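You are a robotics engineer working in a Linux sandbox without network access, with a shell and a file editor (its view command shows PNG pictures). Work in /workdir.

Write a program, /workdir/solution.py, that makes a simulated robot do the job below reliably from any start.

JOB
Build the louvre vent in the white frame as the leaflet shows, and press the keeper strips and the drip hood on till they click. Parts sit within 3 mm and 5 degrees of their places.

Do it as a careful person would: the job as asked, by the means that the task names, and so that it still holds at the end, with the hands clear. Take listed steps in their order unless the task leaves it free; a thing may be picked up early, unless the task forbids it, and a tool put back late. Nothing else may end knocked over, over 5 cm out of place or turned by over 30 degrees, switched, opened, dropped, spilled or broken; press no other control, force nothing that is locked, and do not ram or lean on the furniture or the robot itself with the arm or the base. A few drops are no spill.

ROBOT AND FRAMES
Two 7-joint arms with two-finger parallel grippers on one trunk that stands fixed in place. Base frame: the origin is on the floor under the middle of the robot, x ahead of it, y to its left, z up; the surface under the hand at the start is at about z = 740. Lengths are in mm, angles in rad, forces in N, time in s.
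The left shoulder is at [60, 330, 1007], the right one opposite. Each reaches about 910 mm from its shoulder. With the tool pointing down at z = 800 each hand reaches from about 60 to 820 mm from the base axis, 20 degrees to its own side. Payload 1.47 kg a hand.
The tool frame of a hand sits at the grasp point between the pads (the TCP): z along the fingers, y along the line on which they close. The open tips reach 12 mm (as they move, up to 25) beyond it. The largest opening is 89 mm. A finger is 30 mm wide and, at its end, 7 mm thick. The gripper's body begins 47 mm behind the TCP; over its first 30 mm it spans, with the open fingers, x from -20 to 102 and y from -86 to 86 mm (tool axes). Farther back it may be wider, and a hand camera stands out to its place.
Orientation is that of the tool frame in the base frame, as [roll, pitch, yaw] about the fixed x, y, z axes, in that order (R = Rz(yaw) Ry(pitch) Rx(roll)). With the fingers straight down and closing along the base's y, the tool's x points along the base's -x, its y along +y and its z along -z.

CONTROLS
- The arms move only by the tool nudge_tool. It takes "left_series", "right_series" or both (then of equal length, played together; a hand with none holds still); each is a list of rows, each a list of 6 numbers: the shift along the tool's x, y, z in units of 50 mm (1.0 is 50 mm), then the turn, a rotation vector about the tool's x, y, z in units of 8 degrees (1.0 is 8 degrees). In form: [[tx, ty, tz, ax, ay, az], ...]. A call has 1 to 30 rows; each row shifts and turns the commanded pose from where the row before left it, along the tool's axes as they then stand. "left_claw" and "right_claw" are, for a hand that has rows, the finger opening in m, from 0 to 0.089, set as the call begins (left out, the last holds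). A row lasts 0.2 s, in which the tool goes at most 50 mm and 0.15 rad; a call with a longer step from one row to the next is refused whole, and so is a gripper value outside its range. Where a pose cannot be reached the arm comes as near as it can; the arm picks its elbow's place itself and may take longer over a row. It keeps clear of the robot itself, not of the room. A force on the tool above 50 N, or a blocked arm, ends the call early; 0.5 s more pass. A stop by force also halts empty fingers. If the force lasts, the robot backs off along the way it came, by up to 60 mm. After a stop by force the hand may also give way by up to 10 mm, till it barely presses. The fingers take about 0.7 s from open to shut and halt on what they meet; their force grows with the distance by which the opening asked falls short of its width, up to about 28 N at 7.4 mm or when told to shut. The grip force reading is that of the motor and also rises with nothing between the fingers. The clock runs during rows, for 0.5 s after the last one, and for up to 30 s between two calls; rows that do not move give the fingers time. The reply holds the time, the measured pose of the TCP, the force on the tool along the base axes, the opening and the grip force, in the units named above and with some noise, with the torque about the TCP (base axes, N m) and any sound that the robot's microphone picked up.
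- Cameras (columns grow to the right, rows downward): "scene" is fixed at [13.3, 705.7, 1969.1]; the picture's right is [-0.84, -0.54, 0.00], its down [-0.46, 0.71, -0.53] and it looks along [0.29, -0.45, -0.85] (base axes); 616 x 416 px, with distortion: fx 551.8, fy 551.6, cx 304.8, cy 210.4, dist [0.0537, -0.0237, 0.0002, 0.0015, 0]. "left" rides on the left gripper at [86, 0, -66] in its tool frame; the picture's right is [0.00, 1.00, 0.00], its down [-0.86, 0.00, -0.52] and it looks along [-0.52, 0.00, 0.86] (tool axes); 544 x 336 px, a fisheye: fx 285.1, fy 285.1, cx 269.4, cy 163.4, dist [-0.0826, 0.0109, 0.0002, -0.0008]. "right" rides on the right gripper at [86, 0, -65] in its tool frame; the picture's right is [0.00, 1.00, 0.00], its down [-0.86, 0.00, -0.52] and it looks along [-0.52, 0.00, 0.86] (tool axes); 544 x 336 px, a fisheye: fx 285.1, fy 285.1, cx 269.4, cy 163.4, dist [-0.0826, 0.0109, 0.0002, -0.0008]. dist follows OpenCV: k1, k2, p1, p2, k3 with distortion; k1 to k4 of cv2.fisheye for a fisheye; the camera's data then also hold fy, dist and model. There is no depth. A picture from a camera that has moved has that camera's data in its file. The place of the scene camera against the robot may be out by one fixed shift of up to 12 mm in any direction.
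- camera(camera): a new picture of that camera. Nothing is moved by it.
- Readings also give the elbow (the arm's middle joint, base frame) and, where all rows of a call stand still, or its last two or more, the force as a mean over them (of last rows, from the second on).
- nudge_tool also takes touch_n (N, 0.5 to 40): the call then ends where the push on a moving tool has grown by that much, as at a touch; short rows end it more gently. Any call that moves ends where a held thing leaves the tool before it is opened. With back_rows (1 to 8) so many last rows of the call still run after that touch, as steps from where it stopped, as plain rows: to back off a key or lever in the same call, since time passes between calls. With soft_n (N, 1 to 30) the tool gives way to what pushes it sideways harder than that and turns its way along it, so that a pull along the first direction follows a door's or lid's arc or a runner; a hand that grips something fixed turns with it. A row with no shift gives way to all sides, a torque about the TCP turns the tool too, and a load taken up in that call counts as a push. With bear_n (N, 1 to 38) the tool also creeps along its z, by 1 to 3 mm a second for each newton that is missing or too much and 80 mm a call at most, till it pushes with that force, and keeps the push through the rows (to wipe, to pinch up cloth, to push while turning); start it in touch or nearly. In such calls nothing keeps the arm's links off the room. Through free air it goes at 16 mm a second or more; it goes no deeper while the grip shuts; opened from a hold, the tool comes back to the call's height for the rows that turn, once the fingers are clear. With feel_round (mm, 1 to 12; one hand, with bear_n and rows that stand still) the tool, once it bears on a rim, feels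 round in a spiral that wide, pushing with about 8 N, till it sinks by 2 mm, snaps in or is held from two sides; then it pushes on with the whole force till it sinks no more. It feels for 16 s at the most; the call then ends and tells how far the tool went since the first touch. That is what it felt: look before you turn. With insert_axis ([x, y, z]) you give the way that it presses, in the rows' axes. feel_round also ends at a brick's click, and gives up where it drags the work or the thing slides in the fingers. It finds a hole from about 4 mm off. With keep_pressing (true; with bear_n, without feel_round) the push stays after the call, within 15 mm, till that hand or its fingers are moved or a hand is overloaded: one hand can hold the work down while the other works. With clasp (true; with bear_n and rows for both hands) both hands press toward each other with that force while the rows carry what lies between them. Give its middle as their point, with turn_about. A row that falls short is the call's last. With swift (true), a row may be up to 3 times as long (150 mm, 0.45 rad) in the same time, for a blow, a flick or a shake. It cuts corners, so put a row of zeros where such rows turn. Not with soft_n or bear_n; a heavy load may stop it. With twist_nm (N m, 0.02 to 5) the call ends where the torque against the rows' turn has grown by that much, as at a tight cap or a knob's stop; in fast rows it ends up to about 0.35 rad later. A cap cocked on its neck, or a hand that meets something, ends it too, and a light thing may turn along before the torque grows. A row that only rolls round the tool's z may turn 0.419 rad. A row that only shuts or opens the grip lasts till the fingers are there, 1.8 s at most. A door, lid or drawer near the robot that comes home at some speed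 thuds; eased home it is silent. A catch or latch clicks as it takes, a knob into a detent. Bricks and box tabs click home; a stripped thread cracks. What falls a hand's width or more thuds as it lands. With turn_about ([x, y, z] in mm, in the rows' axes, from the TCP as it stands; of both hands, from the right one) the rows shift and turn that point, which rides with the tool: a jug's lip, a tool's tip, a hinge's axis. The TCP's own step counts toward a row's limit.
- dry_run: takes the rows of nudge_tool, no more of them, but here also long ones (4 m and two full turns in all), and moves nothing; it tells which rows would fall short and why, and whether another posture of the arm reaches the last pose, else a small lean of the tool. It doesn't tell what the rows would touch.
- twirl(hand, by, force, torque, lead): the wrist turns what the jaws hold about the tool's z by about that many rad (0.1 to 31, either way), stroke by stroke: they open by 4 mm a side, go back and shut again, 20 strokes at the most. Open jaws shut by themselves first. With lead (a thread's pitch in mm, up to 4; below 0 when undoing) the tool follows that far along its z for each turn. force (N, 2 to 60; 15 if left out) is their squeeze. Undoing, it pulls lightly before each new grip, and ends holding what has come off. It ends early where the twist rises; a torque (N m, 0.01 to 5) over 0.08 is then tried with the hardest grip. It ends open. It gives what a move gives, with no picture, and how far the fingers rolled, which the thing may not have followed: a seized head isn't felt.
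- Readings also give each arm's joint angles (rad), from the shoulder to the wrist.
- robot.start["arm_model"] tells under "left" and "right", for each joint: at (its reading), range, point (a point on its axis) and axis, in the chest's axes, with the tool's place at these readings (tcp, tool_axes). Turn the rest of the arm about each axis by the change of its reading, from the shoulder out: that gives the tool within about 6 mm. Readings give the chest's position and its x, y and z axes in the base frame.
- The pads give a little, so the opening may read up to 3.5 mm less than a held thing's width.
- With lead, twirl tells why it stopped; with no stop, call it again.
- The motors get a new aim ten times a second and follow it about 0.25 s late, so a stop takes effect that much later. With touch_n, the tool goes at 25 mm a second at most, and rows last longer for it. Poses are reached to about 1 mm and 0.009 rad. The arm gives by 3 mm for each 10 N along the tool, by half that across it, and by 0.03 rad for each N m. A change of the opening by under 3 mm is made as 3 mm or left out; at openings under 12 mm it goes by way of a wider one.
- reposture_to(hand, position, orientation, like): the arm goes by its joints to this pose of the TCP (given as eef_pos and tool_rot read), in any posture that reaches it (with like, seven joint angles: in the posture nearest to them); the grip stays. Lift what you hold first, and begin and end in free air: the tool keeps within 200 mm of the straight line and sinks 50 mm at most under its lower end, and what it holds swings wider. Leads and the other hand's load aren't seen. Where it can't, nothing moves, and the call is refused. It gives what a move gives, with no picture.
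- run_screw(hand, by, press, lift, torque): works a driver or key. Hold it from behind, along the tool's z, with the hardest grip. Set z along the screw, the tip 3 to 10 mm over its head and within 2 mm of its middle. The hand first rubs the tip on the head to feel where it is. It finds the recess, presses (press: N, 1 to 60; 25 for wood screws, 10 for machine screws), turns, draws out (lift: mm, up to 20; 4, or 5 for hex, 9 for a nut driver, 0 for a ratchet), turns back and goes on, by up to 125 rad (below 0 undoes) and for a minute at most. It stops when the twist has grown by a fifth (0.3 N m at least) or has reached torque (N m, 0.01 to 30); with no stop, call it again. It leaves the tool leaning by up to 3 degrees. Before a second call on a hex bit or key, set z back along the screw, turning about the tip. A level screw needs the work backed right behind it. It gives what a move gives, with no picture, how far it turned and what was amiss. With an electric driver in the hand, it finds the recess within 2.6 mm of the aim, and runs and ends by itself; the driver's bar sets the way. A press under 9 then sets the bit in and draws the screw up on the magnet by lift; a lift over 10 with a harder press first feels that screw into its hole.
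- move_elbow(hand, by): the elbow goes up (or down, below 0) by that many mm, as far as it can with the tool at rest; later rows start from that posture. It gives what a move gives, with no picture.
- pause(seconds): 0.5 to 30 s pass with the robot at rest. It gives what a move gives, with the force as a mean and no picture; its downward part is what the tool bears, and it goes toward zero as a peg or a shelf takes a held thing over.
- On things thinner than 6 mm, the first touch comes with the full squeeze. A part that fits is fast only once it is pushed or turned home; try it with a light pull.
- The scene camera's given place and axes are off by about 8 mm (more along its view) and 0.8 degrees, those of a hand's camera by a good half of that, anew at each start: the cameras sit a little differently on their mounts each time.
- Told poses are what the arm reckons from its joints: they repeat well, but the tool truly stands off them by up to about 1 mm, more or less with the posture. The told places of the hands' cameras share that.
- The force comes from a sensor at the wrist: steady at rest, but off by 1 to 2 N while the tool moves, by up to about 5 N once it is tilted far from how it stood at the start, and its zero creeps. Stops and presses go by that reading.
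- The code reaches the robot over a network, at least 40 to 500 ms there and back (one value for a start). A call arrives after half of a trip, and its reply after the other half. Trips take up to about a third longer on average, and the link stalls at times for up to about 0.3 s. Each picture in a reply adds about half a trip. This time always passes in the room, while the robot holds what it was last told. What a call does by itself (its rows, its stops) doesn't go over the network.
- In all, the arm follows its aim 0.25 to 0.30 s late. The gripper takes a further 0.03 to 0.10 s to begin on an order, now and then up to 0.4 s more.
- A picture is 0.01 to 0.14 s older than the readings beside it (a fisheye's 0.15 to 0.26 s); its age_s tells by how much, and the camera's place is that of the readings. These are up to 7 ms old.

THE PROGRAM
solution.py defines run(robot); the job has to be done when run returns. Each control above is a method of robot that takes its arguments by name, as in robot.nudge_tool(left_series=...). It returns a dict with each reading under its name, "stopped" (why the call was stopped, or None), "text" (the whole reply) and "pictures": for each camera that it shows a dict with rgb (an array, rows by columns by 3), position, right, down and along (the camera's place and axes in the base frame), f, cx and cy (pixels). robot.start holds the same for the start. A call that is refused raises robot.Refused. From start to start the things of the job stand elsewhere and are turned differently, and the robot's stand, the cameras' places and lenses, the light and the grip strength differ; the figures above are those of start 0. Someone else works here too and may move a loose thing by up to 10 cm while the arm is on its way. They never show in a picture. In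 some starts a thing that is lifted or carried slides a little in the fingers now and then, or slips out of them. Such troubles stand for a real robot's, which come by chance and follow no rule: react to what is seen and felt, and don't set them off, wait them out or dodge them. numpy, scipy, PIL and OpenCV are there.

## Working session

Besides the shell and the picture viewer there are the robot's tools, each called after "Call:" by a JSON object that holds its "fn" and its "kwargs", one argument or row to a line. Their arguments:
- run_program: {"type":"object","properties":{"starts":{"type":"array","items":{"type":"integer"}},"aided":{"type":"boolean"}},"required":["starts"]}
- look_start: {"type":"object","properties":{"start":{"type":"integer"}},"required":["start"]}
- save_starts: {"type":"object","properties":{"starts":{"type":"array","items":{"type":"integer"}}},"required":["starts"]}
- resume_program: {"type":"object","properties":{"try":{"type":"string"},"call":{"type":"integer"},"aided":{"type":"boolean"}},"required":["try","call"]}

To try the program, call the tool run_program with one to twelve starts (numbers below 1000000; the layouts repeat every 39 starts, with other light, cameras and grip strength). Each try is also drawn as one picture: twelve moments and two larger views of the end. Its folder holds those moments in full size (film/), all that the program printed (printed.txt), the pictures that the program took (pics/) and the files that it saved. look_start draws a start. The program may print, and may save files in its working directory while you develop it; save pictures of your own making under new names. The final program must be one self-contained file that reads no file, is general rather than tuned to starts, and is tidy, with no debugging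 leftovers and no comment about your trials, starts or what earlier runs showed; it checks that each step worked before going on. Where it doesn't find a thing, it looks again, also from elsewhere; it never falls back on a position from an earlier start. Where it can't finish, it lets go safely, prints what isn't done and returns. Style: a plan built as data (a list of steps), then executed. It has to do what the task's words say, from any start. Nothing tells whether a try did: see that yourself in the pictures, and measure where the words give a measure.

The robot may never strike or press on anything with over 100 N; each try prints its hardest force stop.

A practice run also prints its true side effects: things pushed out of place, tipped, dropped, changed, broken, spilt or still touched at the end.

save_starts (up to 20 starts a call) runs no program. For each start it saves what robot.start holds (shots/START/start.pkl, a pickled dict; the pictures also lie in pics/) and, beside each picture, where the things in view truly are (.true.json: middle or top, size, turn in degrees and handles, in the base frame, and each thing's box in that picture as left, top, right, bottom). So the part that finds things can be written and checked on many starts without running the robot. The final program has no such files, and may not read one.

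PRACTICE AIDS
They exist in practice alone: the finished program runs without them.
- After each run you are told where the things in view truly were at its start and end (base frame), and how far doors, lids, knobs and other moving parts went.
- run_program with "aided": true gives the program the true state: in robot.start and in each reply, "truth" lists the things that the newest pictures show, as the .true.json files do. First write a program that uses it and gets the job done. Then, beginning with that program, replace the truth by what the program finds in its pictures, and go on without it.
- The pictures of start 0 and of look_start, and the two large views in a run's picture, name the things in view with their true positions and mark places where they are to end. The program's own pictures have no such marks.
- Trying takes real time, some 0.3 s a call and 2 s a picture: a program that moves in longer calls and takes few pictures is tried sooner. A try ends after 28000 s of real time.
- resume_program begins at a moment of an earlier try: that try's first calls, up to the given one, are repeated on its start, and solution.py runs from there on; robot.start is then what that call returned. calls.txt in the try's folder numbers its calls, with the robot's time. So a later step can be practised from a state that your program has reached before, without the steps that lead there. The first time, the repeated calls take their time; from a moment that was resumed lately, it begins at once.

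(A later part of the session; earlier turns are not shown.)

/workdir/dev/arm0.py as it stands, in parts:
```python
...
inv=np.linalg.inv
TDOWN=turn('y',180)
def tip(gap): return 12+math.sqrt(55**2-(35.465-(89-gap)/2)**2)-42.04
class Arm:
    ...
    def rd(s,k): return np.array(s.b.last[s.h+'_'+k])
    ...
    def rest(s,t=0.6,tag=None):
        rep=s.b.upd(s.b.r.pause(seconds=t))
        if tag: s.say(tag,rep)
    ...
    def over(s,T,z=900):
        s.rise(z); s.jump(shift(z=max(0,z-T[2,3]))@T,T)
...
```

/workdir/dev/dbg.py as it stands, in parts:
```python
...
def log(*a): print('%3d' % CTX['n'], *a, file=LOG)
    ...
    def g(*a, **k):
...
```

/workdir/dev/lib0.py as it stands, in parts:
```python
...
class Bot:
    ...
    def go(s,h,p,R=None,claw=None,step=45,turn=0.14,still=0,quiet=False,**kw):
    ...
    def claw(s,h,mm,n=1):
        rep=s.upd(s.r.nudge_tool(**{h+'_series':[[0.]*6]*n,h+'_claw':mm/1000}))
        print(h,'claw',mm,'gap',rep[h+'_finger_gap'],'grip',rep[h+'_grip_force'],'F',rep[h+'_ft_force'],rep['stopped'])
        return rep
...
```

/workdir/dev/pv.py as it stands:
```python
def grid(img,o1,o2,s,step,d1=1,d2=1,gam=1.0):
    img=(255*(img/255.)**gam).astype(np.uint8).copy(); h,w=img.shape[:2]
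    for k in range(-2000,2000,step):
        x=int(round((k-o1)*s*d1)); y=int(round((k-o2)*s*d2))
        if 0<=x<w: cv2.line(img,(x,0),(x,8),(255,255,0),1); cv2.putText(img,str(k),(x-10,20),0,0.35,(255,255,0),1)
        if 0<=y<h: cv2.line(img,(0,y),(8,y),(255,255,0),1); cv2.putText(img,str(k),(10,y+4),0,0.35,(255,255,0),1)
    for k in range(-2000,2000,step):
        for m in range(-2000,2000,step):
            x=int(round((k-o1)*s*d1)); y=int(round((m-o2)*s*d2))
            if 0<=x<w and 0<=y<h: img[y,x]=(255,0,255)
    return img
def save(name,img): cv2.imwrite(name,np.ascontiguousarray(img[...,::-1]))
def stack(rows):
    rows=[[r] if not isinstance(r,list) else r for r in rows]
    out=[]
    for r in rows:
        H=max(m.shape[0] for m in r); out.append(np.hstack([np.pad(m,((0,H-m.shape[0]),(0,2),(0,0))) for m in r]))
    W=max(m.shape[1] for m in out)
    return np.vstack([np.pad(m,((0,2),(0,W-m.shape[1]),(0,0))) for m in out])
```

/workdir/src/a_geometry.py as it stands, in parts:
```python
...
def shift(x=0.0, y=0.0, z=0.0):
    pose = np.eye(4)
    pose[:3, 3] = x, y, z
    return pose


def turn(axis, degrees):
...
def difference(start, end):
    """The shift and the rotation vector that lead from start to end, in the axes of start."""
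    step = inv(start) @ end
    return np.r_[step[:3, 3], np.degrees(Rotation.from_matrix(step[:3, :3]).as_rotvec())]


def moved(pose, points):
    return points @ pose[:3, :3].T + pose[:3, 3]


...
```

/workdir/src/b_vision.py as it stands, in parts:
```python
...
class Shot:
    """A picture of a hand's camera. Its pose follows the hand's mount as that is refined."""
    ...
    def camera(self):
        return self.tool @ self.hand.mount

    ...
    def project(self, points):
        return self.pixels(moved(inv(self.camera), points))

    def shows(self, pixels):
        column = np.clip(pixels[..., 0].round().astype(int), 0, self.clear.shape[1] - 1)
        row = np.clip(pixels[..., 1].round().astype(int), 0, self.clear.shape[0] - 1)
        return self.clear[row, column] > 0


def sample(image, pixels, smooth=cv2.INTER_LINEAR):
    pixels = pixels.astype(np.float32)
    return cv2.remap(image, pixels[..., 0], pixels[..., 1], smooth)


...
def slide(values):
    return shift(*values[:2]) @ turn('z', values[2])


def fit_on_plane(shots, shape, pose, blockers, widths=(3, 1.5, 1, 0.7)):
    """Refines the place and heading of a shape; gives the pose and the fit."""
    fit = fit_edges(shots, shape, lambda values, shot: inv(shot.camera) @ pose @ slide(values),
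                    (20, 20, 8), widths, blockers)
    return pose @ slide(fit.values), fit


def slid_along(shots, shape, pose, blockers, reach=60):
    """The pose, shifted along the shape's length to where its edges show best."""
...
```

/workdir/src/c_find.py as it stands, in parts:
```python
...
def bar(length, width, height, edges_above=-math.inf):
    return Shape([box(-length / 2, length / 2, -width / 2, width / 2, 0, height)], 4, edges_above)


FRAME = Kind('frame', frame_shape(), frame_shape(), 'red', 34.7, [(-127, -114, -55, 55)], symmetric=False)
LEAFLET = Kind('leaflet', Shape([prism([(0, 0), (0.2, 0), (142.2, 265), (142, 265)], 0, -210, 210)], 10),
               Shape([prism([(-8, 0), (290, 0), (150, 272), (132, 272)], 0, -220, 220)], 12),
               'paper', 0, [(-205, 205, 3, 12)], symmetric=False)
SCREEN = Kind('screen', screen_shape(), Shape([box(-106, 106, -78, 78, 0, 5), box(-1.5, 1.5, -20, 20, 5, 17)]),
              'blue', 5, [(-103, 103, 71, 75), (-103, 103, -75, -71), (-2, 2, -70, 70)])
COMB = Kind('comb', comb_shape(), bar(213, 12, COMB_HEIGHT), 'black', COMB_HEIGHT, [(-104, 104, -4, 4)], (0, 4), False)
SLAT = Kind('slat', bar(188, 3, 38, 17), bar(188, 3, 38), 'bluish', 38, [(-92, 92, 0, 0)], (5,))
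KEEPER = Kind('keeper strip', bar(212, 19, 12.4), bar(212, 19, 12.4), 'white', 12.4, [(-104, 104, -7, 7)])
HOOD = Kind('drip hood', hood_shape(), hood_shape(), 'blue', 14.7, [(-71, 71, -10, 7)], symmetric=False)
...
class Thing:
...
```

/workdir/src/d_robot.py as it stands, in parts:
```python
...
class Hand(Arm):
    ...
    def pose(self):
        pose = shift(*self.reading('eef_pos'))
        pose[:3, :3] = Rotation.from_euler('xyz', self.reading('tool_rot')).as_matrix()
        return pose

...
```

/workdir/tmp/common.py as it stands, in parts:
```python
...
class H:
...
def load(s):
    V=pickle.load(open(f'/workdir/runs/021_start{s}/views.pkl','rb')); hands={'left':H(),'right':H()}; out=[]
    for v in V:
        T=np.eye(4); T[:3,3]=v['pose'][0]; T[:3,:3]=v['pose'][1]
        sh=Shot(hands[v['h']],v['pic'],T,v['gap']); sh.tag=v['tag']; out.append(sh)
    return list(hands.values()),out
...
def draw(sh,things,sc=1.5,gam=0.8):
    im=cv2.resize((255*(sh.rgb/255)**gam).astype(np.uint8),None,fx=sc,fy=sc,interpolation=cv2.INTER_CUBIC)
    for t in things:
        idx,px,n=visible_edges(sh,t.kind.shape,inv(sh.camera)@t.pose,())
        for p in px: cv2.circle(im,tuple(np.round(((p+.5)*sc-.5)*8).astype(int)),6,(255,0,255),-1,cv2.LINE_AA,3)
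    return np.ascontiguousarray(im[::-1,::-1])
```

```bash
cd /workdir && cut -c1-210 runs/022_start1/log.txt | head -150
```

```text
 14 search frame 4 1.0s 0.55(562.2 137.1 740.0|-0.2) 0.26(332.2 134.2 740.0|-179.0)
 14 search leaflet 4 0.3s 0.28(673.2 356.2 740.0|96.2) 0.23(637.7 513.3 740.0|-83.8)
 14     detour 1
 22     detour 1
 22     detour 2
 22     detour 3
 22     detour 4
 22     detour 5
 22     detour 6
 22     detour 1
 22     detour 2
 22     detour 3
 22     detour 4
 33     detour 1
 33     detour 2
 49     detour 1
 49     detour 2
 49     detour 3
 49     detour 4
 49     detour 5
 49     detour 6
 49 calibrate (566.0 135.0 739.9|-0.1) sup 0.87 [ 3.78 -2.06  0.15 -0.06  3.84 -4.94  3.62 -0.13 -0.22 -0.72  0.48  2.19 -6.92 -0.42 -0.05 -0.16]
 66     detour 1
 66     detour 2
 66     detour 3
 70 search leaflet 20 3.8s 0.57(745.3 52.5 739.9|-88.8) 0.28(925.1 -83.4 739.9|22.6)
 70 search screen 20 2.0s 0.77(519.6 -265.4 739.9|156.5) 0.19(534.0 -302.2 739.9|66.5)
 70 search comb 20 4.4s 0.55(531.3 -26.2 743.9|0.1) 0.50(531.3 -78.2 743.9|0.0) 0.40(757.3 -538.7 743.9|100.1)
 70 search keeper strip 20 1.3s 0.84(766.9 429.5 739.9|66.8) 0.77(659.5 409.1 739.9|96.2) 0.23(794.4 493.5 739.9|66.9)
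 70 search drip hood 20 1.6s 0.65(745.9 -221.7 739.9|14.0) 0.36(749.5 -236.2 739.9|-166.0)
 70 search slat 20 2.7s 0.80(611.6 405.3 744.9|90.1) 0.79(491.0 405.4 744.9|89.9) 0.77(430.7 405.2 744.9|90.1) 0.77(551.2 405.2 744.9|90.1) 0.76(461.1 405.9 744.9|90.0) 0.70(521.2 405.3 744.9|89.9) 0.66(581.1 4
 70 == lay the insect screen into the frame t 133.5
 70  plan (519.6 -265.4 739.9|156.5) right grasp(0 0 31|lean 0 0|yaw 90)  0.1s
 75  confirm True [ 0.16 -0.28 -0.02] sup 0.79 480
 81  picked gap 4.0 grip 26.2
 84  measure load [ 0.32  0.03 -0.89 -0.06 -0.2   0.01] sup 0.69 357 frame [-0.2  -0.1   0.17  0.06] sup 0.72 gap 4.0
 90    at [-0.97 -0.   42.52] F [0.1 0.  0.8] M [ 70. 110. -20.]
 93    at [-0.57 -0.43  0.12] F [0.9 0.8 2.9] M [230. -10. -40.]
 93  lead_in -> None [-0.57 -0.43  0.12] F [-0.7 -0.9  2.9]
100 == stand a comb along the left wall t 199.2
100  plan (531.3 -26.2 743.9|0.1) left grasp(27 -0 55|lean 0 -0|yaw -0)  0.5s
104  confirm True [-0.3   0.24 -0.13] sup 0.93 114
110  picked gap 12.0 grip 27.5
113  measure load [ 0.31 -0.31 -0.36 -0.56 -0.16 -0.09] sup 0.89 56 frame [-0.4  -0.41  0.55  0.05] sup 0.94 gap 12.0
119    at [-0.08  0.28 42.16] F [ 0.  -0.4  0.2] M [70.  0.  0.]
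122    at [-0.28  0.68 22.16] F [ 0.1 -0.3  0.3] M [60. 10.  0.]
125    at [0.52 0.94 0.76] F [ 0.  -0.2 -0. ] M [ 40.  10. -60.]
125  lead_in -> None [0.52 0.94 0.76] F [ 0.5 -0.2 -0.7]
132 == stand a comb along the right wall t 246.6
132  plan (531.3 -78.2 743.9|0.0) left grasp(-27 0 55|lean -0 -0|yaw 180)  0.5s
136  confirm True [ 0.27  0.22 -0.01] sup 0.82 200
142  picked gap 12.0 grip 27.8
145  measure load [-0.55  0.29  0.63  0.12 -0.07 -0.05] sup 0.77 88 frame [ 0.55 -0.14 -0.04 -0.03] sup 0.94 gap 12.0
151    at [ 0.17 -0.05 42.81] F [-0.   0.3 -0. ] M [-40.  -0.   0.]
154    at [ 0.27 -0.15 22.31] F [0.1 0.3 0.1] M [-50.  10.  10.]
159    at [ 0.26 -0.4   0.95] F [0.5 0.3 0.9] M [-30. 120. -20.]
159  lead_in -> None [ 0.26 -0.4   0.95] F [ 1.1 -0.2  0.4]
166 == slide in slat 1 from the far end t 297.2
166  plan (611.6 405.3 744.9|90.1) left grasp(-12 0 44|lean -0 -0|yaw 180)  0.5s
170  confirm True [38.49  0.35 -0.16] sup 0.69 108
170  plan (611.2 443.8 744.9|89.9) left grasp(-12 0 44|lean -0 -0|yaw 180)  0.5s
174  confirm True [-43.03  -0.33   0.33] sup 0.77 96
174  plan (611.4 400.7 744.9|90.2) left grasp(-12 0 44|lean -0 -0|yaw 180)  0.6s
178  confirm True [8.82 0.38 0.42] sup 0.85 110
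178  plan (611.0 409.6 744.9|90.6) left grasp(-12 0 44|lean -0 -0|yaw 180)  0.6s
182  confirm True [18.16 -0.61 -0.46] sup 0.70 109
191 search slat 3 0.5s 0.75(611.4 404.8 744.9|90.3) 0.52(551.0 405.2 744.9|90.2)
191  plan (611.4 404.8 744.9|90.3) left grasp(-12 0 44|lean -0 -0|yaw 180)  0.5s
195  confirm True [18.45  0.39 -0.69] sup 0.72 111
195  plan (611.0 423.3 744.9|89.6) left grasp(-12 0 44|lean -0 -0|yaw 180)  0.6s
199  confirm True [-58.05  -0.02  -0.24] sup 0.56 85
199  plan (610.6 365.2 744.9|89.3) left grasp(-12 0 44|lean -0 -0|yaw 180)  0.5s
203  confirm True [67.29  0.49  1.26] sup 0.75 87
203  plan (610.8 432.5 744.9|90.6) left grasp(-12 0 44|lean -0 -0|yaw 180)  0.5s
207  confirm True [-54.29  -0.14  -0.43] sup 0.83 87
246 search slat 12 1.8s 0.71(611.9 404.5 744.9|89.9) 0.60(519.7 404.7 744.9|90.8) 0.50(458.4 403.0 744.9|90.1)
246  plan (611.9 404.5 744.9|89.9) left grasp(-12 0 44|lean -0 -0|yaw 180)  0.5s
250  confirm True [26.95  1.19 -0.06] sup 0.53 104
250  plan (610.7 431.4 744.9|89.8) left grasp(-12 0 44|lean -0 -0|yaw 180)  0.6s
254  confirm True [-37.31   0.16  -0.23] sup 0.72 98
254  plan (610.5 394.1 744.9|89.6) left grasp(-12 0 44|lean -0 -0|yaw 180)  0.6s
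258  confirm True [15.19  0.3  -0.52] sup 0.73 111
258  plan (610.3 409.3 744.9|89.1) left grasp(-12 0 44|lean -0 -0|yaw 180)  0.6s
262  confirm True [22.6  -0.03 -0.33] sup 0.63 110
262  plan (519.7 404.7 744.9|90.8) left grasp(-12 0 44|lean -0 -0|yaw 180)  0.5s
266  confirm True [18.85  0.78  0.28] sup 0.64 103
266  plan (518.7 423.5 744.9|91.1) left grasp(-12 0 44|lean -0 -0|yaw 180)  0.5s
270  confirm True [-58.21   0.62  -0.89] sup 0.64 83
270  plan (519.2 365.3 744.9|90.2) left grasp(-12 0 44|lean -0 -0|yaw 180)  0.6s
274  confirm True [46.77  0.68 -0.05] sup 0.61 96
274  plan (518.3 412.1 744.9|90.2) left grasp(-12 0 44|lean -0 -0|yaw 180)  0.5s
278  confirm True [16.61 -0.41 -0.07] sup 0.57 103
278    TROUBLE in approach no slat is to be found
278 == slide in slat 1 from the far end t 469.8
278  plan (491.0 405.4 744.9|89.9) left grasp(-12 0 44|lean -0 -0|yaw 180)  0.5s
282  confirm True [14.72 -0.23  0.15] sup 0.89 108
282  plan (491.3 420.1 744.9|90.1) left grasp(12 -0 44|lean 0 -0|yaw -0)  0.6s
286  confirm True [-35.83   0.38  -0.11] sup 0.79 108
286  plan (490.9 384.2 744.9|90.0) left grasp(12 -0 44|lean 0 -0|yaw -0)  0.6s
290  confirm True [-4.94  0.39  0.18] sup 0.68 108
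296  picked gap 2.9 grip 25.2
296     detour 1
300  measure load [ 4.1   0.53  7.89 -0.24 -7.2   0.15] sup 0.82 31 frame [-0.24 -0.34  0.08  0.08] sup 0.97 gap 2.9
313    at [-0.11  0.35 30.33] F [0.4  1.71 2.1 ] M [ 100. -135.  156.]
313  lead_in -> -135.17088274182012 [-0.11  0.35 30.33] F [ 1.5 -2.3  2.9]
317  measure load [  9.26   0.87   4.94  -0.22 -10.76  -0.16] sup 0.90 33 frame [-0.29 -0.08  0.03  0.06] sup 0.96 gap 2.9
330    at [-0.53 -0.04 20.83] F [0.1  0.04 0.58] M [60. -8.  6.]
330  lead_in -> -8.189425498832609 [-0.53 -0.04 20.83] F [ 0.8 -2.2  0.8]
334  measure load [ 12.42   0.96   1.44  -0.12 -12.84  -0.21] sup 0.89 35 frame [-0.5  -0.19 -0.04  0.01] sup 0.97 gap 2.9
347    at [-0.41  0.97 16.3 ] F [-0.1   0.46  0.66] M [  20. -105.   25.]
347  lead_in -> -104.84460359398493 [-0.41  0.97 16.3 ] F [ 0.8 -2.3  1.1]
351  measure load [ 14.95   1.09   3.98  -0.   -13.5   -0.24] sup 0.94 35 frame [-0.25 -0.3  -0.04 -0.03] sup 0.92 gap 2.9
361    at [ 2.3   1.76 10.32] F [-1.1   1.9   4.29] M [  61. -327.  143.]
361  lead_in -> -326.7714020327404 [ 2.3   1.76 10.32] F [-0.1 -1.1  4.9]
365  measure load [ 13.91   0.98   4.02  -0.02 -12.82  -0.22] sup 0.94 35 frame [-0.34 -0.08 -0.11  0.01] sup 0.96 gap 2.9
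378    at [ 0.3   0.38 12.21] F [-0.6   0.17  1.47] M [-10. -91.  27.]
388    at [0.3  0.49 6.39] F [ 0.2  -0.18  0.61] M [-20. -25. -19.]
388  lead_in -> -25.41377314876641 [0.3  0.49 6.39] F [ 0.5 -2.3  0.6]
392  measure load [ 15.82   0.86   2.23  -0.18 -13.22  -0.28] sup 0.96 35 frame [-0.36 -0.26 -0.06  0.06] sup 0.94 gap 2.9
398    at [0.32 0.46 9.29] F [-0.1   1.31  0.3 ] M [ 30. -53.  98.]
404    at [1.68 0.9  3.17] F [-0.4   1.65  2.88] M [  30. -233.  138.]
404  lead_in -> None [1.68 0.9  3.17] F [ 0.7 -1.7  3.6]
411 == slide in slat 2 from the far end t 665.8
411  plan (430.7 405.2 744.9|90.1) left grasp(12 -0 44|lean 0 -0|yaw -0)  0.6s
415  confirm True [-71.13  -0.25  -0.24] sup 0.55 85
415  plan (431.0 334.1 744.9|89.8) left grasp(12 -0 44|lean 0 -0|yaw -0)  0.7s
419  confirm True [17.46  0.01 -0.48] sup 0.70 99
419  plan (431.0 351.5 744.9|89.4) left grasp(12 -0 44|lean 0 -0|yaw -0)  0.6s
423  confirm True [21.37  0.63  0.78] sup 0.62 101
423  plan (430.7 372.9 744.9|90.1) left grasp(-12 0 44|lean -0 -0|yaw 180)  0.6s
427  confirm True [54.21 -0.5   0.19] sup 0.77 98
436 search slat 3 0.8s 0.87(611.9 404.6 744.9|90.5) 0.73(430.5 404.8 744.9|90.2)
436  plan (611.9 404.6 744.9|90.5) left grasp(-12 0 44|lean -0 -0|yaw 180)  0.5s
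440  confirm True [-35.79  -0.14   0.48] sup 0.55 101
440  plan (612.4 368.8 744.9|91.0) left grasp(-12 0 44|lean -0 -0|yaw 180)  0.5s
444  confirm True [54.02 -0.2  -0.86] sup 0.77 100
444  plan (611.6 422.8 744.9|90.1) left grasp(-12 0 44|lean -0 -0|yaw 180)  0.5s
448  confirm True [-60.76  -0.04   0.14] sup 0.73 86
448  plan (611.8 362.1 744.9|90.3) left grasp(-12 0 44|lean -0 -0|yaw 180)  0.5s
452  confirm True [54.81  0.99 -0.5 ] sup 0.71 99
490 search slat 12 1.7s 0.76(611.6 404.7 744.9|90.5) 0.73(430.5 405.3 744.9|90.2) 0.19(386.0 -199.6 744.9|90.0)
490  plan (611.6 404.7 744.9|90.5) left grasp(12 -0 44|lean 0 -0|yaw -0)  0.5s
494  confirm True [-3.22  0.15 -0.84] sup 0.66 111
500  picked gap 2.9 grip 25.1
500     detour 1
504  measure load [ 1.61 -0.19 -2.81 -0.03  1.2   0.  ] sup 0.98 31 frame [-0.61 -0.35  0.47  0.07] sup 0.98 gap 2.9
510    at [-0.52  0.24 10.52] F [-0.6   1.61  2.29] M [  50. -230.  125.]
510  lead_in -> -230.19396488856114 [-0.52  0.24 10.52] F [ 1.5 -1.5  3.2]
514  measure load [ 1.64 -0.24 -3.76 -0.04  1.12  0.01] sup 0.94 33 frame [-0.69 -0.33  0.44  0.03] sup 0.98 gap 2.9
520    at [-0.48  0.09  9.89] F [-0.2 -0.   0. ] M [  0. -30.   9.]
```

View /workdir/runs/022_start1/film.png

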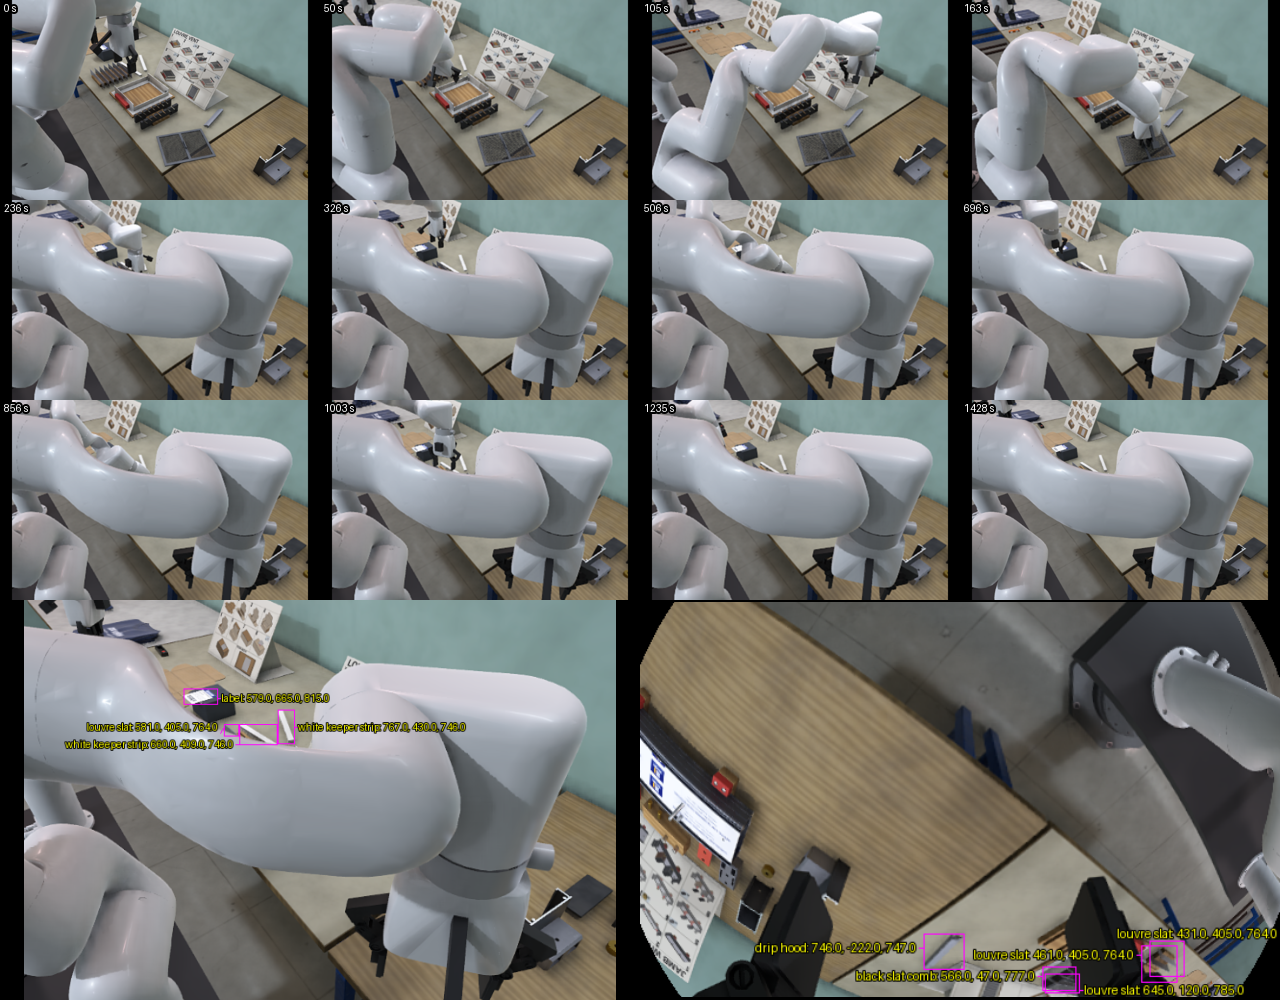

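```bash
cd /workdir && cat >> tmp/common.py <<'EOF'
KINDS={k.name:k for k in (FRAME,LEAFLET,SCREEN,COMB,SLAT,KEEPER,HOOD)}
def rec(run,tags=None):
    out=[]
    for r in pickle.load(open(glob.glob(f'/workdir/runs/{int(run):03d}_*/rec.pkl')[0] if str(run).isdigit() else f'/workdir/runs/{run}/rec.pkl','rb')):
        if tags and r['tag'] not in tags: continue
        h=H(); h.mount=r['mount']; h.calibrated=r['cal']; h.side=r['side']
        sh=Shot(h,r['pic'],r['tool'],r['gap']); sh.tag=r['tag']; sh.n=r['n']; sh.gap=r['gap']
        sh.load=r['load'] and Thing(KINDS[r['load'][0]],r['load'][1]); sh.focus=r['focus'] and Thing(KINDS[r['focus'][0]],r['focus'][1])
        sh.fixed=[Thing(KINDS[n],p) for n,p in r['fixed']]; sh.loose=[Thing(KINDS[n],p) for n,p in r['loose']]
        out.append(sh)
    return out
EOF
cat > tmp/v1.py <<'EOF'
exec(open('/workdir/tmp/common.py').read())
S={s.n:s for s in rec(22)}
save('/workdir/tmp/a.png',stack([[draw(S[170],[],1.3),draw(S[282],[],1.3)],[draw(S[300],[],1.3),draw(S[504],[],1.3)],[draw(S[113],[],1.3),draw(S[411],[],1.3)]]))
EOF
python3 tmp/v1.py; tail -30 runs/022_start1/log.txt | cut -c1-200
```

```text
773  confirm True [52.68  1.24  0.02] sup 0.70 99
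811 search slat 12 1.6s 0.70(461.1 405.2 744.9|90.5) 0.66(581.1 404.9 744.9|90.0) 0.52(429.2 405.7 744.9|90.2)
811  plan (461.1 405.2 744.9|90.5) left grasp(-12 0 44|lean -0 -0|yaw 180)  0.5s
815  confirm True [ 8.07 -0.48  0.23] sup 0.71 111
815  plan (461.5 413.3 744.9|90.7) left grasp(-12 0 44|lean -0 -0|yaw 180)  0.5s
819  confirm True [-5.1   0.32  0.21] sup 0.76 109
825  picked gap 2.9 grip 25.6
825     detour 1
825     detour 2
825     detour 3
825     detour 4
825     detour 5
825     detour 6
825    TROUBLE in build_in the left hand finds no free way
831 == slide in slat 4 from the far end t 1373.6
831  plan (461.2 408.2 744.9|91.0) left grasp(12 -0 44|lean 0 -0|yaw -0)  0.6s
836  confirm True [-30.2   -0.    -0.77] sup 0.72 111
836  plan (461.7 378.0 744.9|90.2) left grasp(-12 0 44|lean -0 -0|yaw 180)  0.6s
840  confirm True [27.24  0.78  0.73] sup 0.91 111
840  plan (460.9 405.2 744.9|90.9) left grasp(-12 0 44|lean -0 -0|yaw 180)  0.5s
844  confirm True [ 2.98 -0.31  0.15] sup 0.77 111
850  picked gap 2.9 grip 25.0
850     detour 1
850     detour 2
850     detour 3
850     detour 4
850     detour 5
850     detour 6
850    TROUBLE in build_in the left hand finds no free way
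860 end: cpu 70 wall 519
```

View /workdir/tmp/a.png

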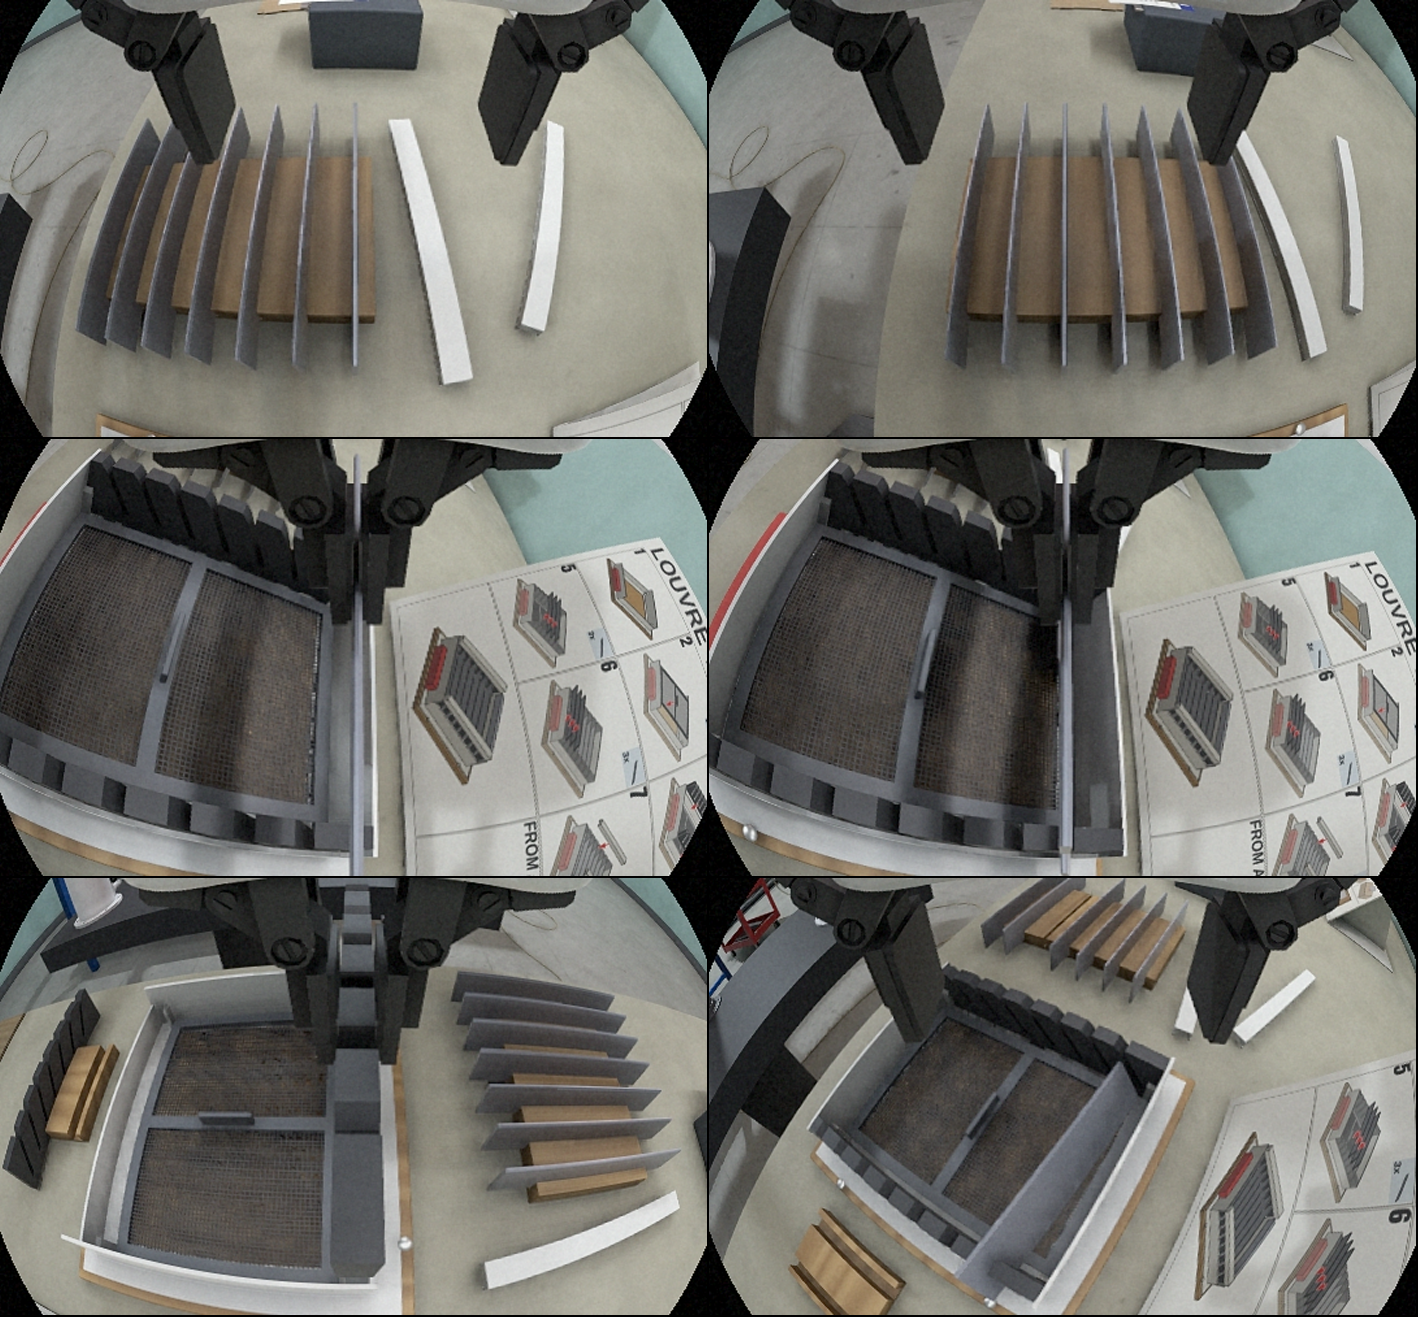

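```bash
cd /workdir && cat > tmp/v2.py <<'EOF'
exec(open('/workdir/tmp/common.py').read())
S=[s for s in rec(22,['look_over']) if 165<s.n<292]
rng=np.random.default_rng(0)
true=[Thing(SLAT,shift(431+30*i,405,744.9)@turn('z',90)) for i in range(7)]
full=bar(188,3,38); keep=(full.points[:,2]>17)|(abs(full.points[:,0])>68); full.points,full.tangents=full.points[keep],full.tangents[keep]
def tone(rgb):
    l=np.log(rgb+8); return np.stack([l.mean(-1)/0.25,(l[...,2]-l[...,0])/0.06],-1)
def by_colour(shots,kind,pose,blockers,reach=60):
    half=kind.hull.high[0]; xs=np.arange(-half-reach,half+reach+.5); gain=np.zeros(len(xs))
    for sh in shots:
        side=np.sign((inv(pose)@sh.camera)[1,3])
        for y,z in ((0,kind.level),(side*kind.hull.high[1],kind.level*0.8)):
            pts=moved(pose,np.c_[xs,0*xs+y,0*xs+z]); px=sh.project(pts); ok=sh.shows(px)
            t=tone(sample(sh.rgb,px[None])[0]); mid=ok&(abs(xs)<half-reach/2)
            if mid.sum()<10: continue
            d=norm(t-np.median(t[mid],0),axis=1)
            gain+=ok*(np.exp(-0.5*(d/1.5)**2)-0.5)
    sc=np.convolve(gain,np.ones(int(2*half)+1),'valid'); o=np.arange(len(sc))-reach
    return pose@shift(o[(sc-0.002*abs(o)).argmax()])
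res={}
for sh in S:
    for t in true:
        lat=int(round(abs(sh.camera[0,3]-t.pose[0,3])/30))*30
        if lat>120 or not sh.shows(sh.project(moved(t.pose,np.array([[94,0,38],[-94,0,38.]])))).any(): continue
        others=[o for o in true if o is not t]; p0=t.pose@slide([rng.uniform(-40,40),rng.normal()*0.7,rng.normal()*.4])
        for name,shape,f in (('old',SLAT.shape,lambda p:slid_along([sh],SLAT.shape,p,others)),('full',full,lambda p:slid_along([sh],full,p,others)),('col',full,lambda p:by_colour([sh],SLAT,p,others))):
            p,_=fit_on_plane([sh],SLAT.shape,p0,others,(3,1.5)); p=p0@slide([0,*difference(p0,p)[[1,5]]]); p=f(p); e0=difference(t.pose,p)[0]
            p,fit=fit_on_plane([sh],shape,p,others,(2,1,.7)); e=difference(t.pose,p)
            res.setdefault((lat,name),[]).append((e0,e[0],e[1],fit.support,fit.doubt[0]))
for k in sorted(res):
    a=np.array(res[k]); g=abs(a[:,1])<3
    print(k,len(a),'coarse ok %.2f'%(abs(a[:,0])<3).mean(),'ok %.2f'%g.mean(),'x %.2f+-%.2f y +-%.2f'%(a[g,1].mean(),a[g,1].std(),a[g,2].std()),'sup good %.2f/min %.2f bad %s'%(a[g,3].mean(),a[g,3].min() if g.any() else 0,np.sort(a[~g,3])[-3:]),'doubt %.2f'%np.median(a[:,4]))
EOF
python3 tmp/v2.py 2>&1 | grep -v Warn
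```

```text
(0, 'col') 19 coarse ok 0.74 ok 0.68 x -0.00+-0.42 y +-0.52 sup good 0.71/min 0.61 bad [0.75 0.79 0.83] doubt 0.38
(0, 'full') 19 coarse ok 0.05 ok 0.05 x 0.30+-0.00 y +-0.00 sup good 0.86/min 0.86 bad [0.78 0.79 0.87] doubt 0.74
(0, 'old') 19 coarse ok 0.11 ok 0.11 x 0.38+-0.06 y +-0.47 sup good 0.83/min 0.80 bad [0.77 0.78 0.84] doubt 1.22
(30, 'col') 26 coarse ok 0.62 ok 0.58 x -0.36+-1.31 y +-0.56 sup good 0.65/min 0.58 bad [0.58 0.59 0.67] doubt 0.40
(30, 'full') 26 coarse ok 0.69 ok 0.62 x 0.32+-0.90 y +-0.53 sup good 0.65/min 0.58 bad [0.6  0.63 0.67] doubt 0.37
(30, 'old') 26 coarse ok 0.69 ok 0.69 x 0.18+-0.82 y +-0.54 sup good 0.65/min 0.56 bad [0.6  0.66 0.68] doubt 0.39
(60, 'col') 26 coarse ok 0.54 ok 0.38 x -0.05+-0.80 y +-0.37 sup good 0.67/min 0.62 bad [0.66 0.7  0.74] doubt 0.47
(60, 'full') 26 coarse ok 0.92 ok 0.77 x 0.12+-1.18 y +-0.55 sup good 0.67/min 0.55 bad [0.62 0.67 0.7 ] doubt 0.22
(60, 'old') 26 coarse ok 0.92 ok 0.96 x -0.20+-0.88 y +-0.56 sup good 0.68/min 0.55 bad [0.6] doubt 0.24
(90, 'col') 23 coarse ok 0.57 ok 0.52 x 1.29+-0.92 y +-0.71 sup good 0.69/min 0.57 bad [0.64 0.67 0.69] doubt 0.66
(90, 'full') 23 coarse ok 0.96 ok 0.87 x 0.74+-1.23 y +-0.82 sup good 0.68/min 0.51 bad [0.56 0.57 0.59] doubt 0.68
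(90, 'old') 23 coarse ok 0.96 ok 0.87 x -0.19+-0.59 y +-0.89 sup good 0.71/min 0.52 bad [0.58 0.59 0.6 ] doubt 0.41
(120, 'col') 15 coarse ok 0.13 ok 0.07 x -0.11+-0.00 y +-0.00 sup good 0.92/min 0.92 bad [0.78 0.78 0.8 ] doubt 0.53
(120, 'full') 15 coarse ok 0.93 ok 0.33 x -0.04+-0.33 y +-0.24 sup good 0.89/min 0.85 bad [0.75 0.75 0.76] doubt 0.47
(120, 'old') 15 coarse ok 0.87 ok 0.33 x -0.12+-0.30 y +-0.24 sup good 0.96/min 0.90 bad [0.88 0.9  0.9 ] doubt 0.48
```

```bash
cd /workdir && cat > tmp/v3.py <<'EOF'
exec(open('/workdir/tmp/common.py').read())
S={s.n:s for s in rec(22)}
true=[Thing(SLAT,shift(431+30*i,405,744.9)@turn('z',90)) for i in range(7)]
a=draw(S[282],true,4,1.0); b=draw(S[282],[],4,1.0)
save('/workdir/tmp/a.png',stack([[a[280:560,700:1750]],[b[280:560,700:1750]],[a[880:1180,700:1750]],[b[880:1180,700:1750]]]))
EOF
python3 tmp/v3.py
```

```text
(no output)
```

View /workdir/tmp/a.png

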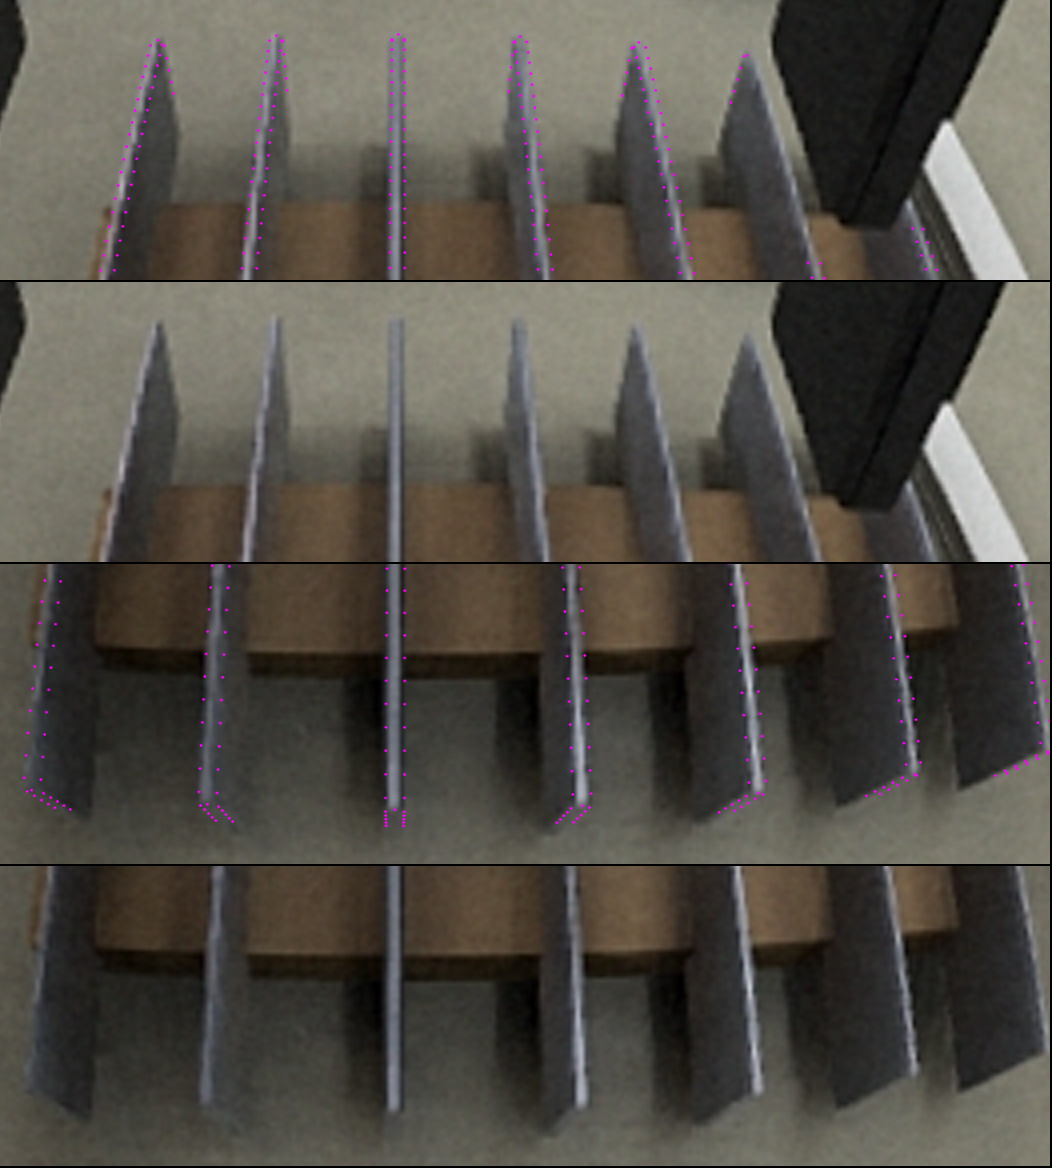

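```bash
cd /workdir && for d in runs/020_* runs/019_start6 runs/018_start6; do echo == $d; grep -v "^ *TEXT.*stops" $d/printed.txt | cut -c1-170 | head -14; done
```

```text
== runs/020_start1
== runs/020_start3
== runs/020_start5
== runs/020_start8
   0 back t 40.3 d [-0.23 -0.44  5.46] [562.0, 255.0, 815.0] -90.0 0 [188.0, 3.0, 38.0] 2.6
   3 carried t 117.5 d [-0.49  0.63  3.11] [497.0, -15.0, 825.0] -90.0 35 [188.0, 3.0, 38.0] 2.6
   3 down t 119.9 d [-0.49  0.63  3.11] [497.0, -15.0, 825.0] -90.0 35 [188.0, 3.0, 38.0] 2.6
   3 back t 124.0 d [-0.2   0.33  5.76] [471.0, 255.0, 815.0] -90.0 0 [188.0, 3.0, 38.0] 2.6
   5 up t 167.4 d [-0.4   0.11 40.76] [411.0, 255.0, 764.0] -90.0 0 [188.0, 3.0, 38.0] 0.0
   7 carried t 212.7 d [ 0.02 -0.07  2.16] [497.0, -15.0, 826.0] -90.0 35 [188.0, 3.0, 38.0] 2.6
   7 down t 215.1 d [ 0.02 -0.07  2.16] [497.0, -15.0, 826.0] -90.0 35 [188.0, 3.0, 38.0] 2.6
   7 back t 219.3 d [-0.    0.19  2.16] [561.0, 255.0, 818.0] -90.0 0 [188.0, 3.0, 38.0] 2.6
   10 carried t 295.9 d [-0.75  0.06  4.18] [498.0, -14.0, 824.0] -90.0 35 [188.0, 3.0, 38.0] 2.6
   10 down t 298.3 d [0.35 0.   4.1 ] [498.0, -15.0, 824.0] -90.0 35 [188.0, 3.0, 38.0] 2.6
   10 back t 302.4 d [-0.   -0.02  3.36] [471.0, 255.0, 817.0] -90.0 0 [188.0, 3.0, 38.0] 2.6
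== runs/019_start6
7 0 0 touch 0.3 -0.1 0.2 [-4.4 -0.3 10.1] 24.5 18.7 -> [(24.5, 18.3), (21.9, 0.1), (21.9, 0.0)]
7 0 0 touch 0.2 -0.1 0.4 [-5.2 -0.3 10.7] 24.5 16.9 -> [(24.5, 17.6), (24.5, 17.4), (19.6, 3.8)]
12 0 0 touch 0.5 -0.4 -0.2 [-2.2  0.7 12.7] 24.5 17.8 -> [(20.1, 4.3)]
12 0 0 touch 0.1 -0.1 0.4 [-7.5 -0.6 17.3] 24.5 17.6 -> [(19.6, 4.1)]
18 0 0 touch 0.3 0.0 0.0 [-11.1  -2.1  24.8] 24.8 17.8 -> [(20.4, 5.3), (20.4, 5.8), (20.4, 5.5)]
18 0 0 touch 0.3 -0.3 0.2 [-0.1 -0.4  0.9] 24.5 17.8 -> [(20.1, 5.8), (20.1, 5.7), (20.1, 4.9)]
1 0 45 touch 2.2 -0.1 0.1 [-1.3 -0.1  2.3] 24.8 18.7 -> [(24.8, 18.6), (24.8, 18.0), (24.8, 17.9)]
1 0 45 touch 2.3 0.0 0.2 [-1.5  0.2  2.3] 24.8 16.5 -> [(24.8, 17.2), (24.8, 16.6), (24.8, 16.1)]
1 0 58 touch 20.3 0.2 0.3 [-2.4  0.   4.9] 21.9 0.0 -> [(21.9, 0.1)]
1 0 58 touch 21.6 -0.3 -0.1 [-1.3 -0.1  1.6] 21.9 0.0 -> [(21.9, 0.1)]
1 5 0 touch 0.1 -0.1 1.7 [-0.3 -0.2  2.5] 21.2 16.3 -> [(18.4, 0.3)]
1 5 0 touch 0.0 0.0 1.3 [ 0.1 -0.2  2.5] 21.6 17.8 -> [(18.9, 0.1)]
1 10 0 touch 0.3 -0.4 0.4 [0.  0.3 2.7] 19.6 16.1 -> [(16.3, 0.0)]
1 10 0 touch 0.2 -0.5 -0.3 [-0.3  0.1  3.7] 20.4 16.6 -> [(16.8, 0.1)]
== runs/018_start6
2 0 0 touch 0.4 -0.1 0.3 [-1.3  0.1  2.9] 24.5 17.5 -> 24.5 16.8
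2 0 0 touch 3.1 -0.2 0.0 [-0.6 -0.5  2.6] 22.8 0.8 -> 22.4 0.1
4 0 0 touch 0.6 -0.2 0.0 [-2.9 -0.1  5.8] 24.5 16.9 -> 21.6 0.0
4 0 0 touch 0.6 -0.1 0.2 [-3.5 -0.6  6.2] 25.2 16.4 -> 25.2 16.8
2 -0.7 0 touch 0.7 0.0 0.4 [-1.2 -0.2  3.3] 24.0 16.9 -> 21.9 0.6
2 -0.7 0 touch 2.2 -0.3 -1.0 [-0.7 -0.7  2.7] 24.5 16.8 -> 22.4 0.2
2 -1.5 0 touch 1.1 -0.1 1.3 [-1.2 -0.3  3. ] 23.6 14.7 -> 21.6 0.1
2 -1.5 0 touch 0.8 -0.1 -0.3 [-1.5 -0.5  3.2] 32.0 1.1 -> 21.9 0.0
2 0.7 0 touch 0.3 -0.2 0.4 [-1.1 -0.4  3. ] 24.5 17.7 -> 21.6 0.1
2 0 10 touch 0.5 -0.1 0.0 [-1.4 -0.2  3.2] 24.8 17.7 -> 21.6 0.3
2 0 10 touch 2.8 -0.5 3.6 [-0.8 -0.8  2.7] 20.4 4.9 -> 21.9 0.0
2 0 20 touch 1.8 -1.0 2.0 [-1.4 -0.7  2. ] 23.6 0.0 -> 22.4 0.1
2 0 20 touch 2.3 -0.6 1.7 [-1.1 -0.9  2.4] 21.9 10.0 -> 22.4 1.5
2 0 30 touch 1.1 0.0 0.4 [-2.2 -0.2  3. ] 24.8 17.6 -> 19.2 3.9
```

```bash
cd /workdir && cat > dev/e13.py <<'EOF'
def truth(b,h,name):
    rep=b.r.camera(camera=h); t=rep['truth']
    t=t['things'] if isinstance(t,dict) else t
    return [x for x in t if x['name']==name]
def run(robot):
    import sys; sys.stdout=open('log.txt','w',buffering=1)
    b=Bot(robot); L=Arm(b,'left'); R=Arm(b,'right')
    R.over(shift(350,-350,1000)@TDOWN)
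    L.over(shift(540,300,1100)@TDOWN)
    S=sorted(truth(b,'left','louvre slat'),key=lambda t:-t['centre'][0])
    x0=np.median([t['centre'][0] for t in S]); y0=np.median([t['centre'][1] for t in S])
    FR=shift(x0+44.5,y0-270,740)
    def near(p): return min(truth(b,'left','louvre slat'),key=lambda t:np.linalg.norm(np.array(t['centre'])-p))
    def inhand(tag):
        L.rest(); T=L.pose@inv(G); c=(T@shift(z=19))[:3,3]; t=near(c); d=T[:3,:3].T@(t['centre']-c)
        if abs(d).max()>1.5 or L.rd('grip_force')<5 or L.rd('finger_gap')<1: print('  ',i,off,pit,tag,'t',b.last['time_s'],'d',d,t['yaw'],t['tilt'],'span',t['foot_top_z'][1]-t['foot_top_z'][0],L.rd('finger_gap'))
        return L.rd('finger_gap')>1
    for i in range(28):
        x=x0+90-30*(i%7); off,pit=((25,0),(0,25))[i%2]
        G=shift(-off,0,38-17+15*math.sin(math.radians(pit)))@turn('y',pit)@shift(z=tip(3))@TDOWN
        A=shift(x,y0,745)@turn('z',90)@G
        L.over(A,880); L.go(shift(z=30)@A,claw=14,still=2)
        t=near(np.array([x,y0,764]))
        if abs(t['centre'][1]-y0)>1.5: print('  ',i,'moved',t['centre'],t['yaw'],t['tilt'])
        if abs(t['centre'][0]-x)>3: print('  ',i,'not there'); continue
        A=shift(x,t['centre'][1],745)@turn('z',90)@G
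        L.go(shift(z=30)@A); L.go(A,step=8); L.claw(0,tag=None)
        L.go(shift(z=45)@A,step=10)
        if not inhand('up'): continue
        M=FR@shift(0,0,59.9)@turn('y',-35)@turn('z',90)@shift(z=45)@G
        L.over(M,880)
        if not inhand('carried'): continue
        L.over(A,880)
        if not inhand('back'): continue
        L.go(shift(z=30)@A); L.go(A,touch_n=4,step=5); L.claw(14,tag=None)
EOF
cat dev/lib0.py dev/kin0.py dev/arm0.py dev/e13.py > solution.py
```

```text
(no output)
```

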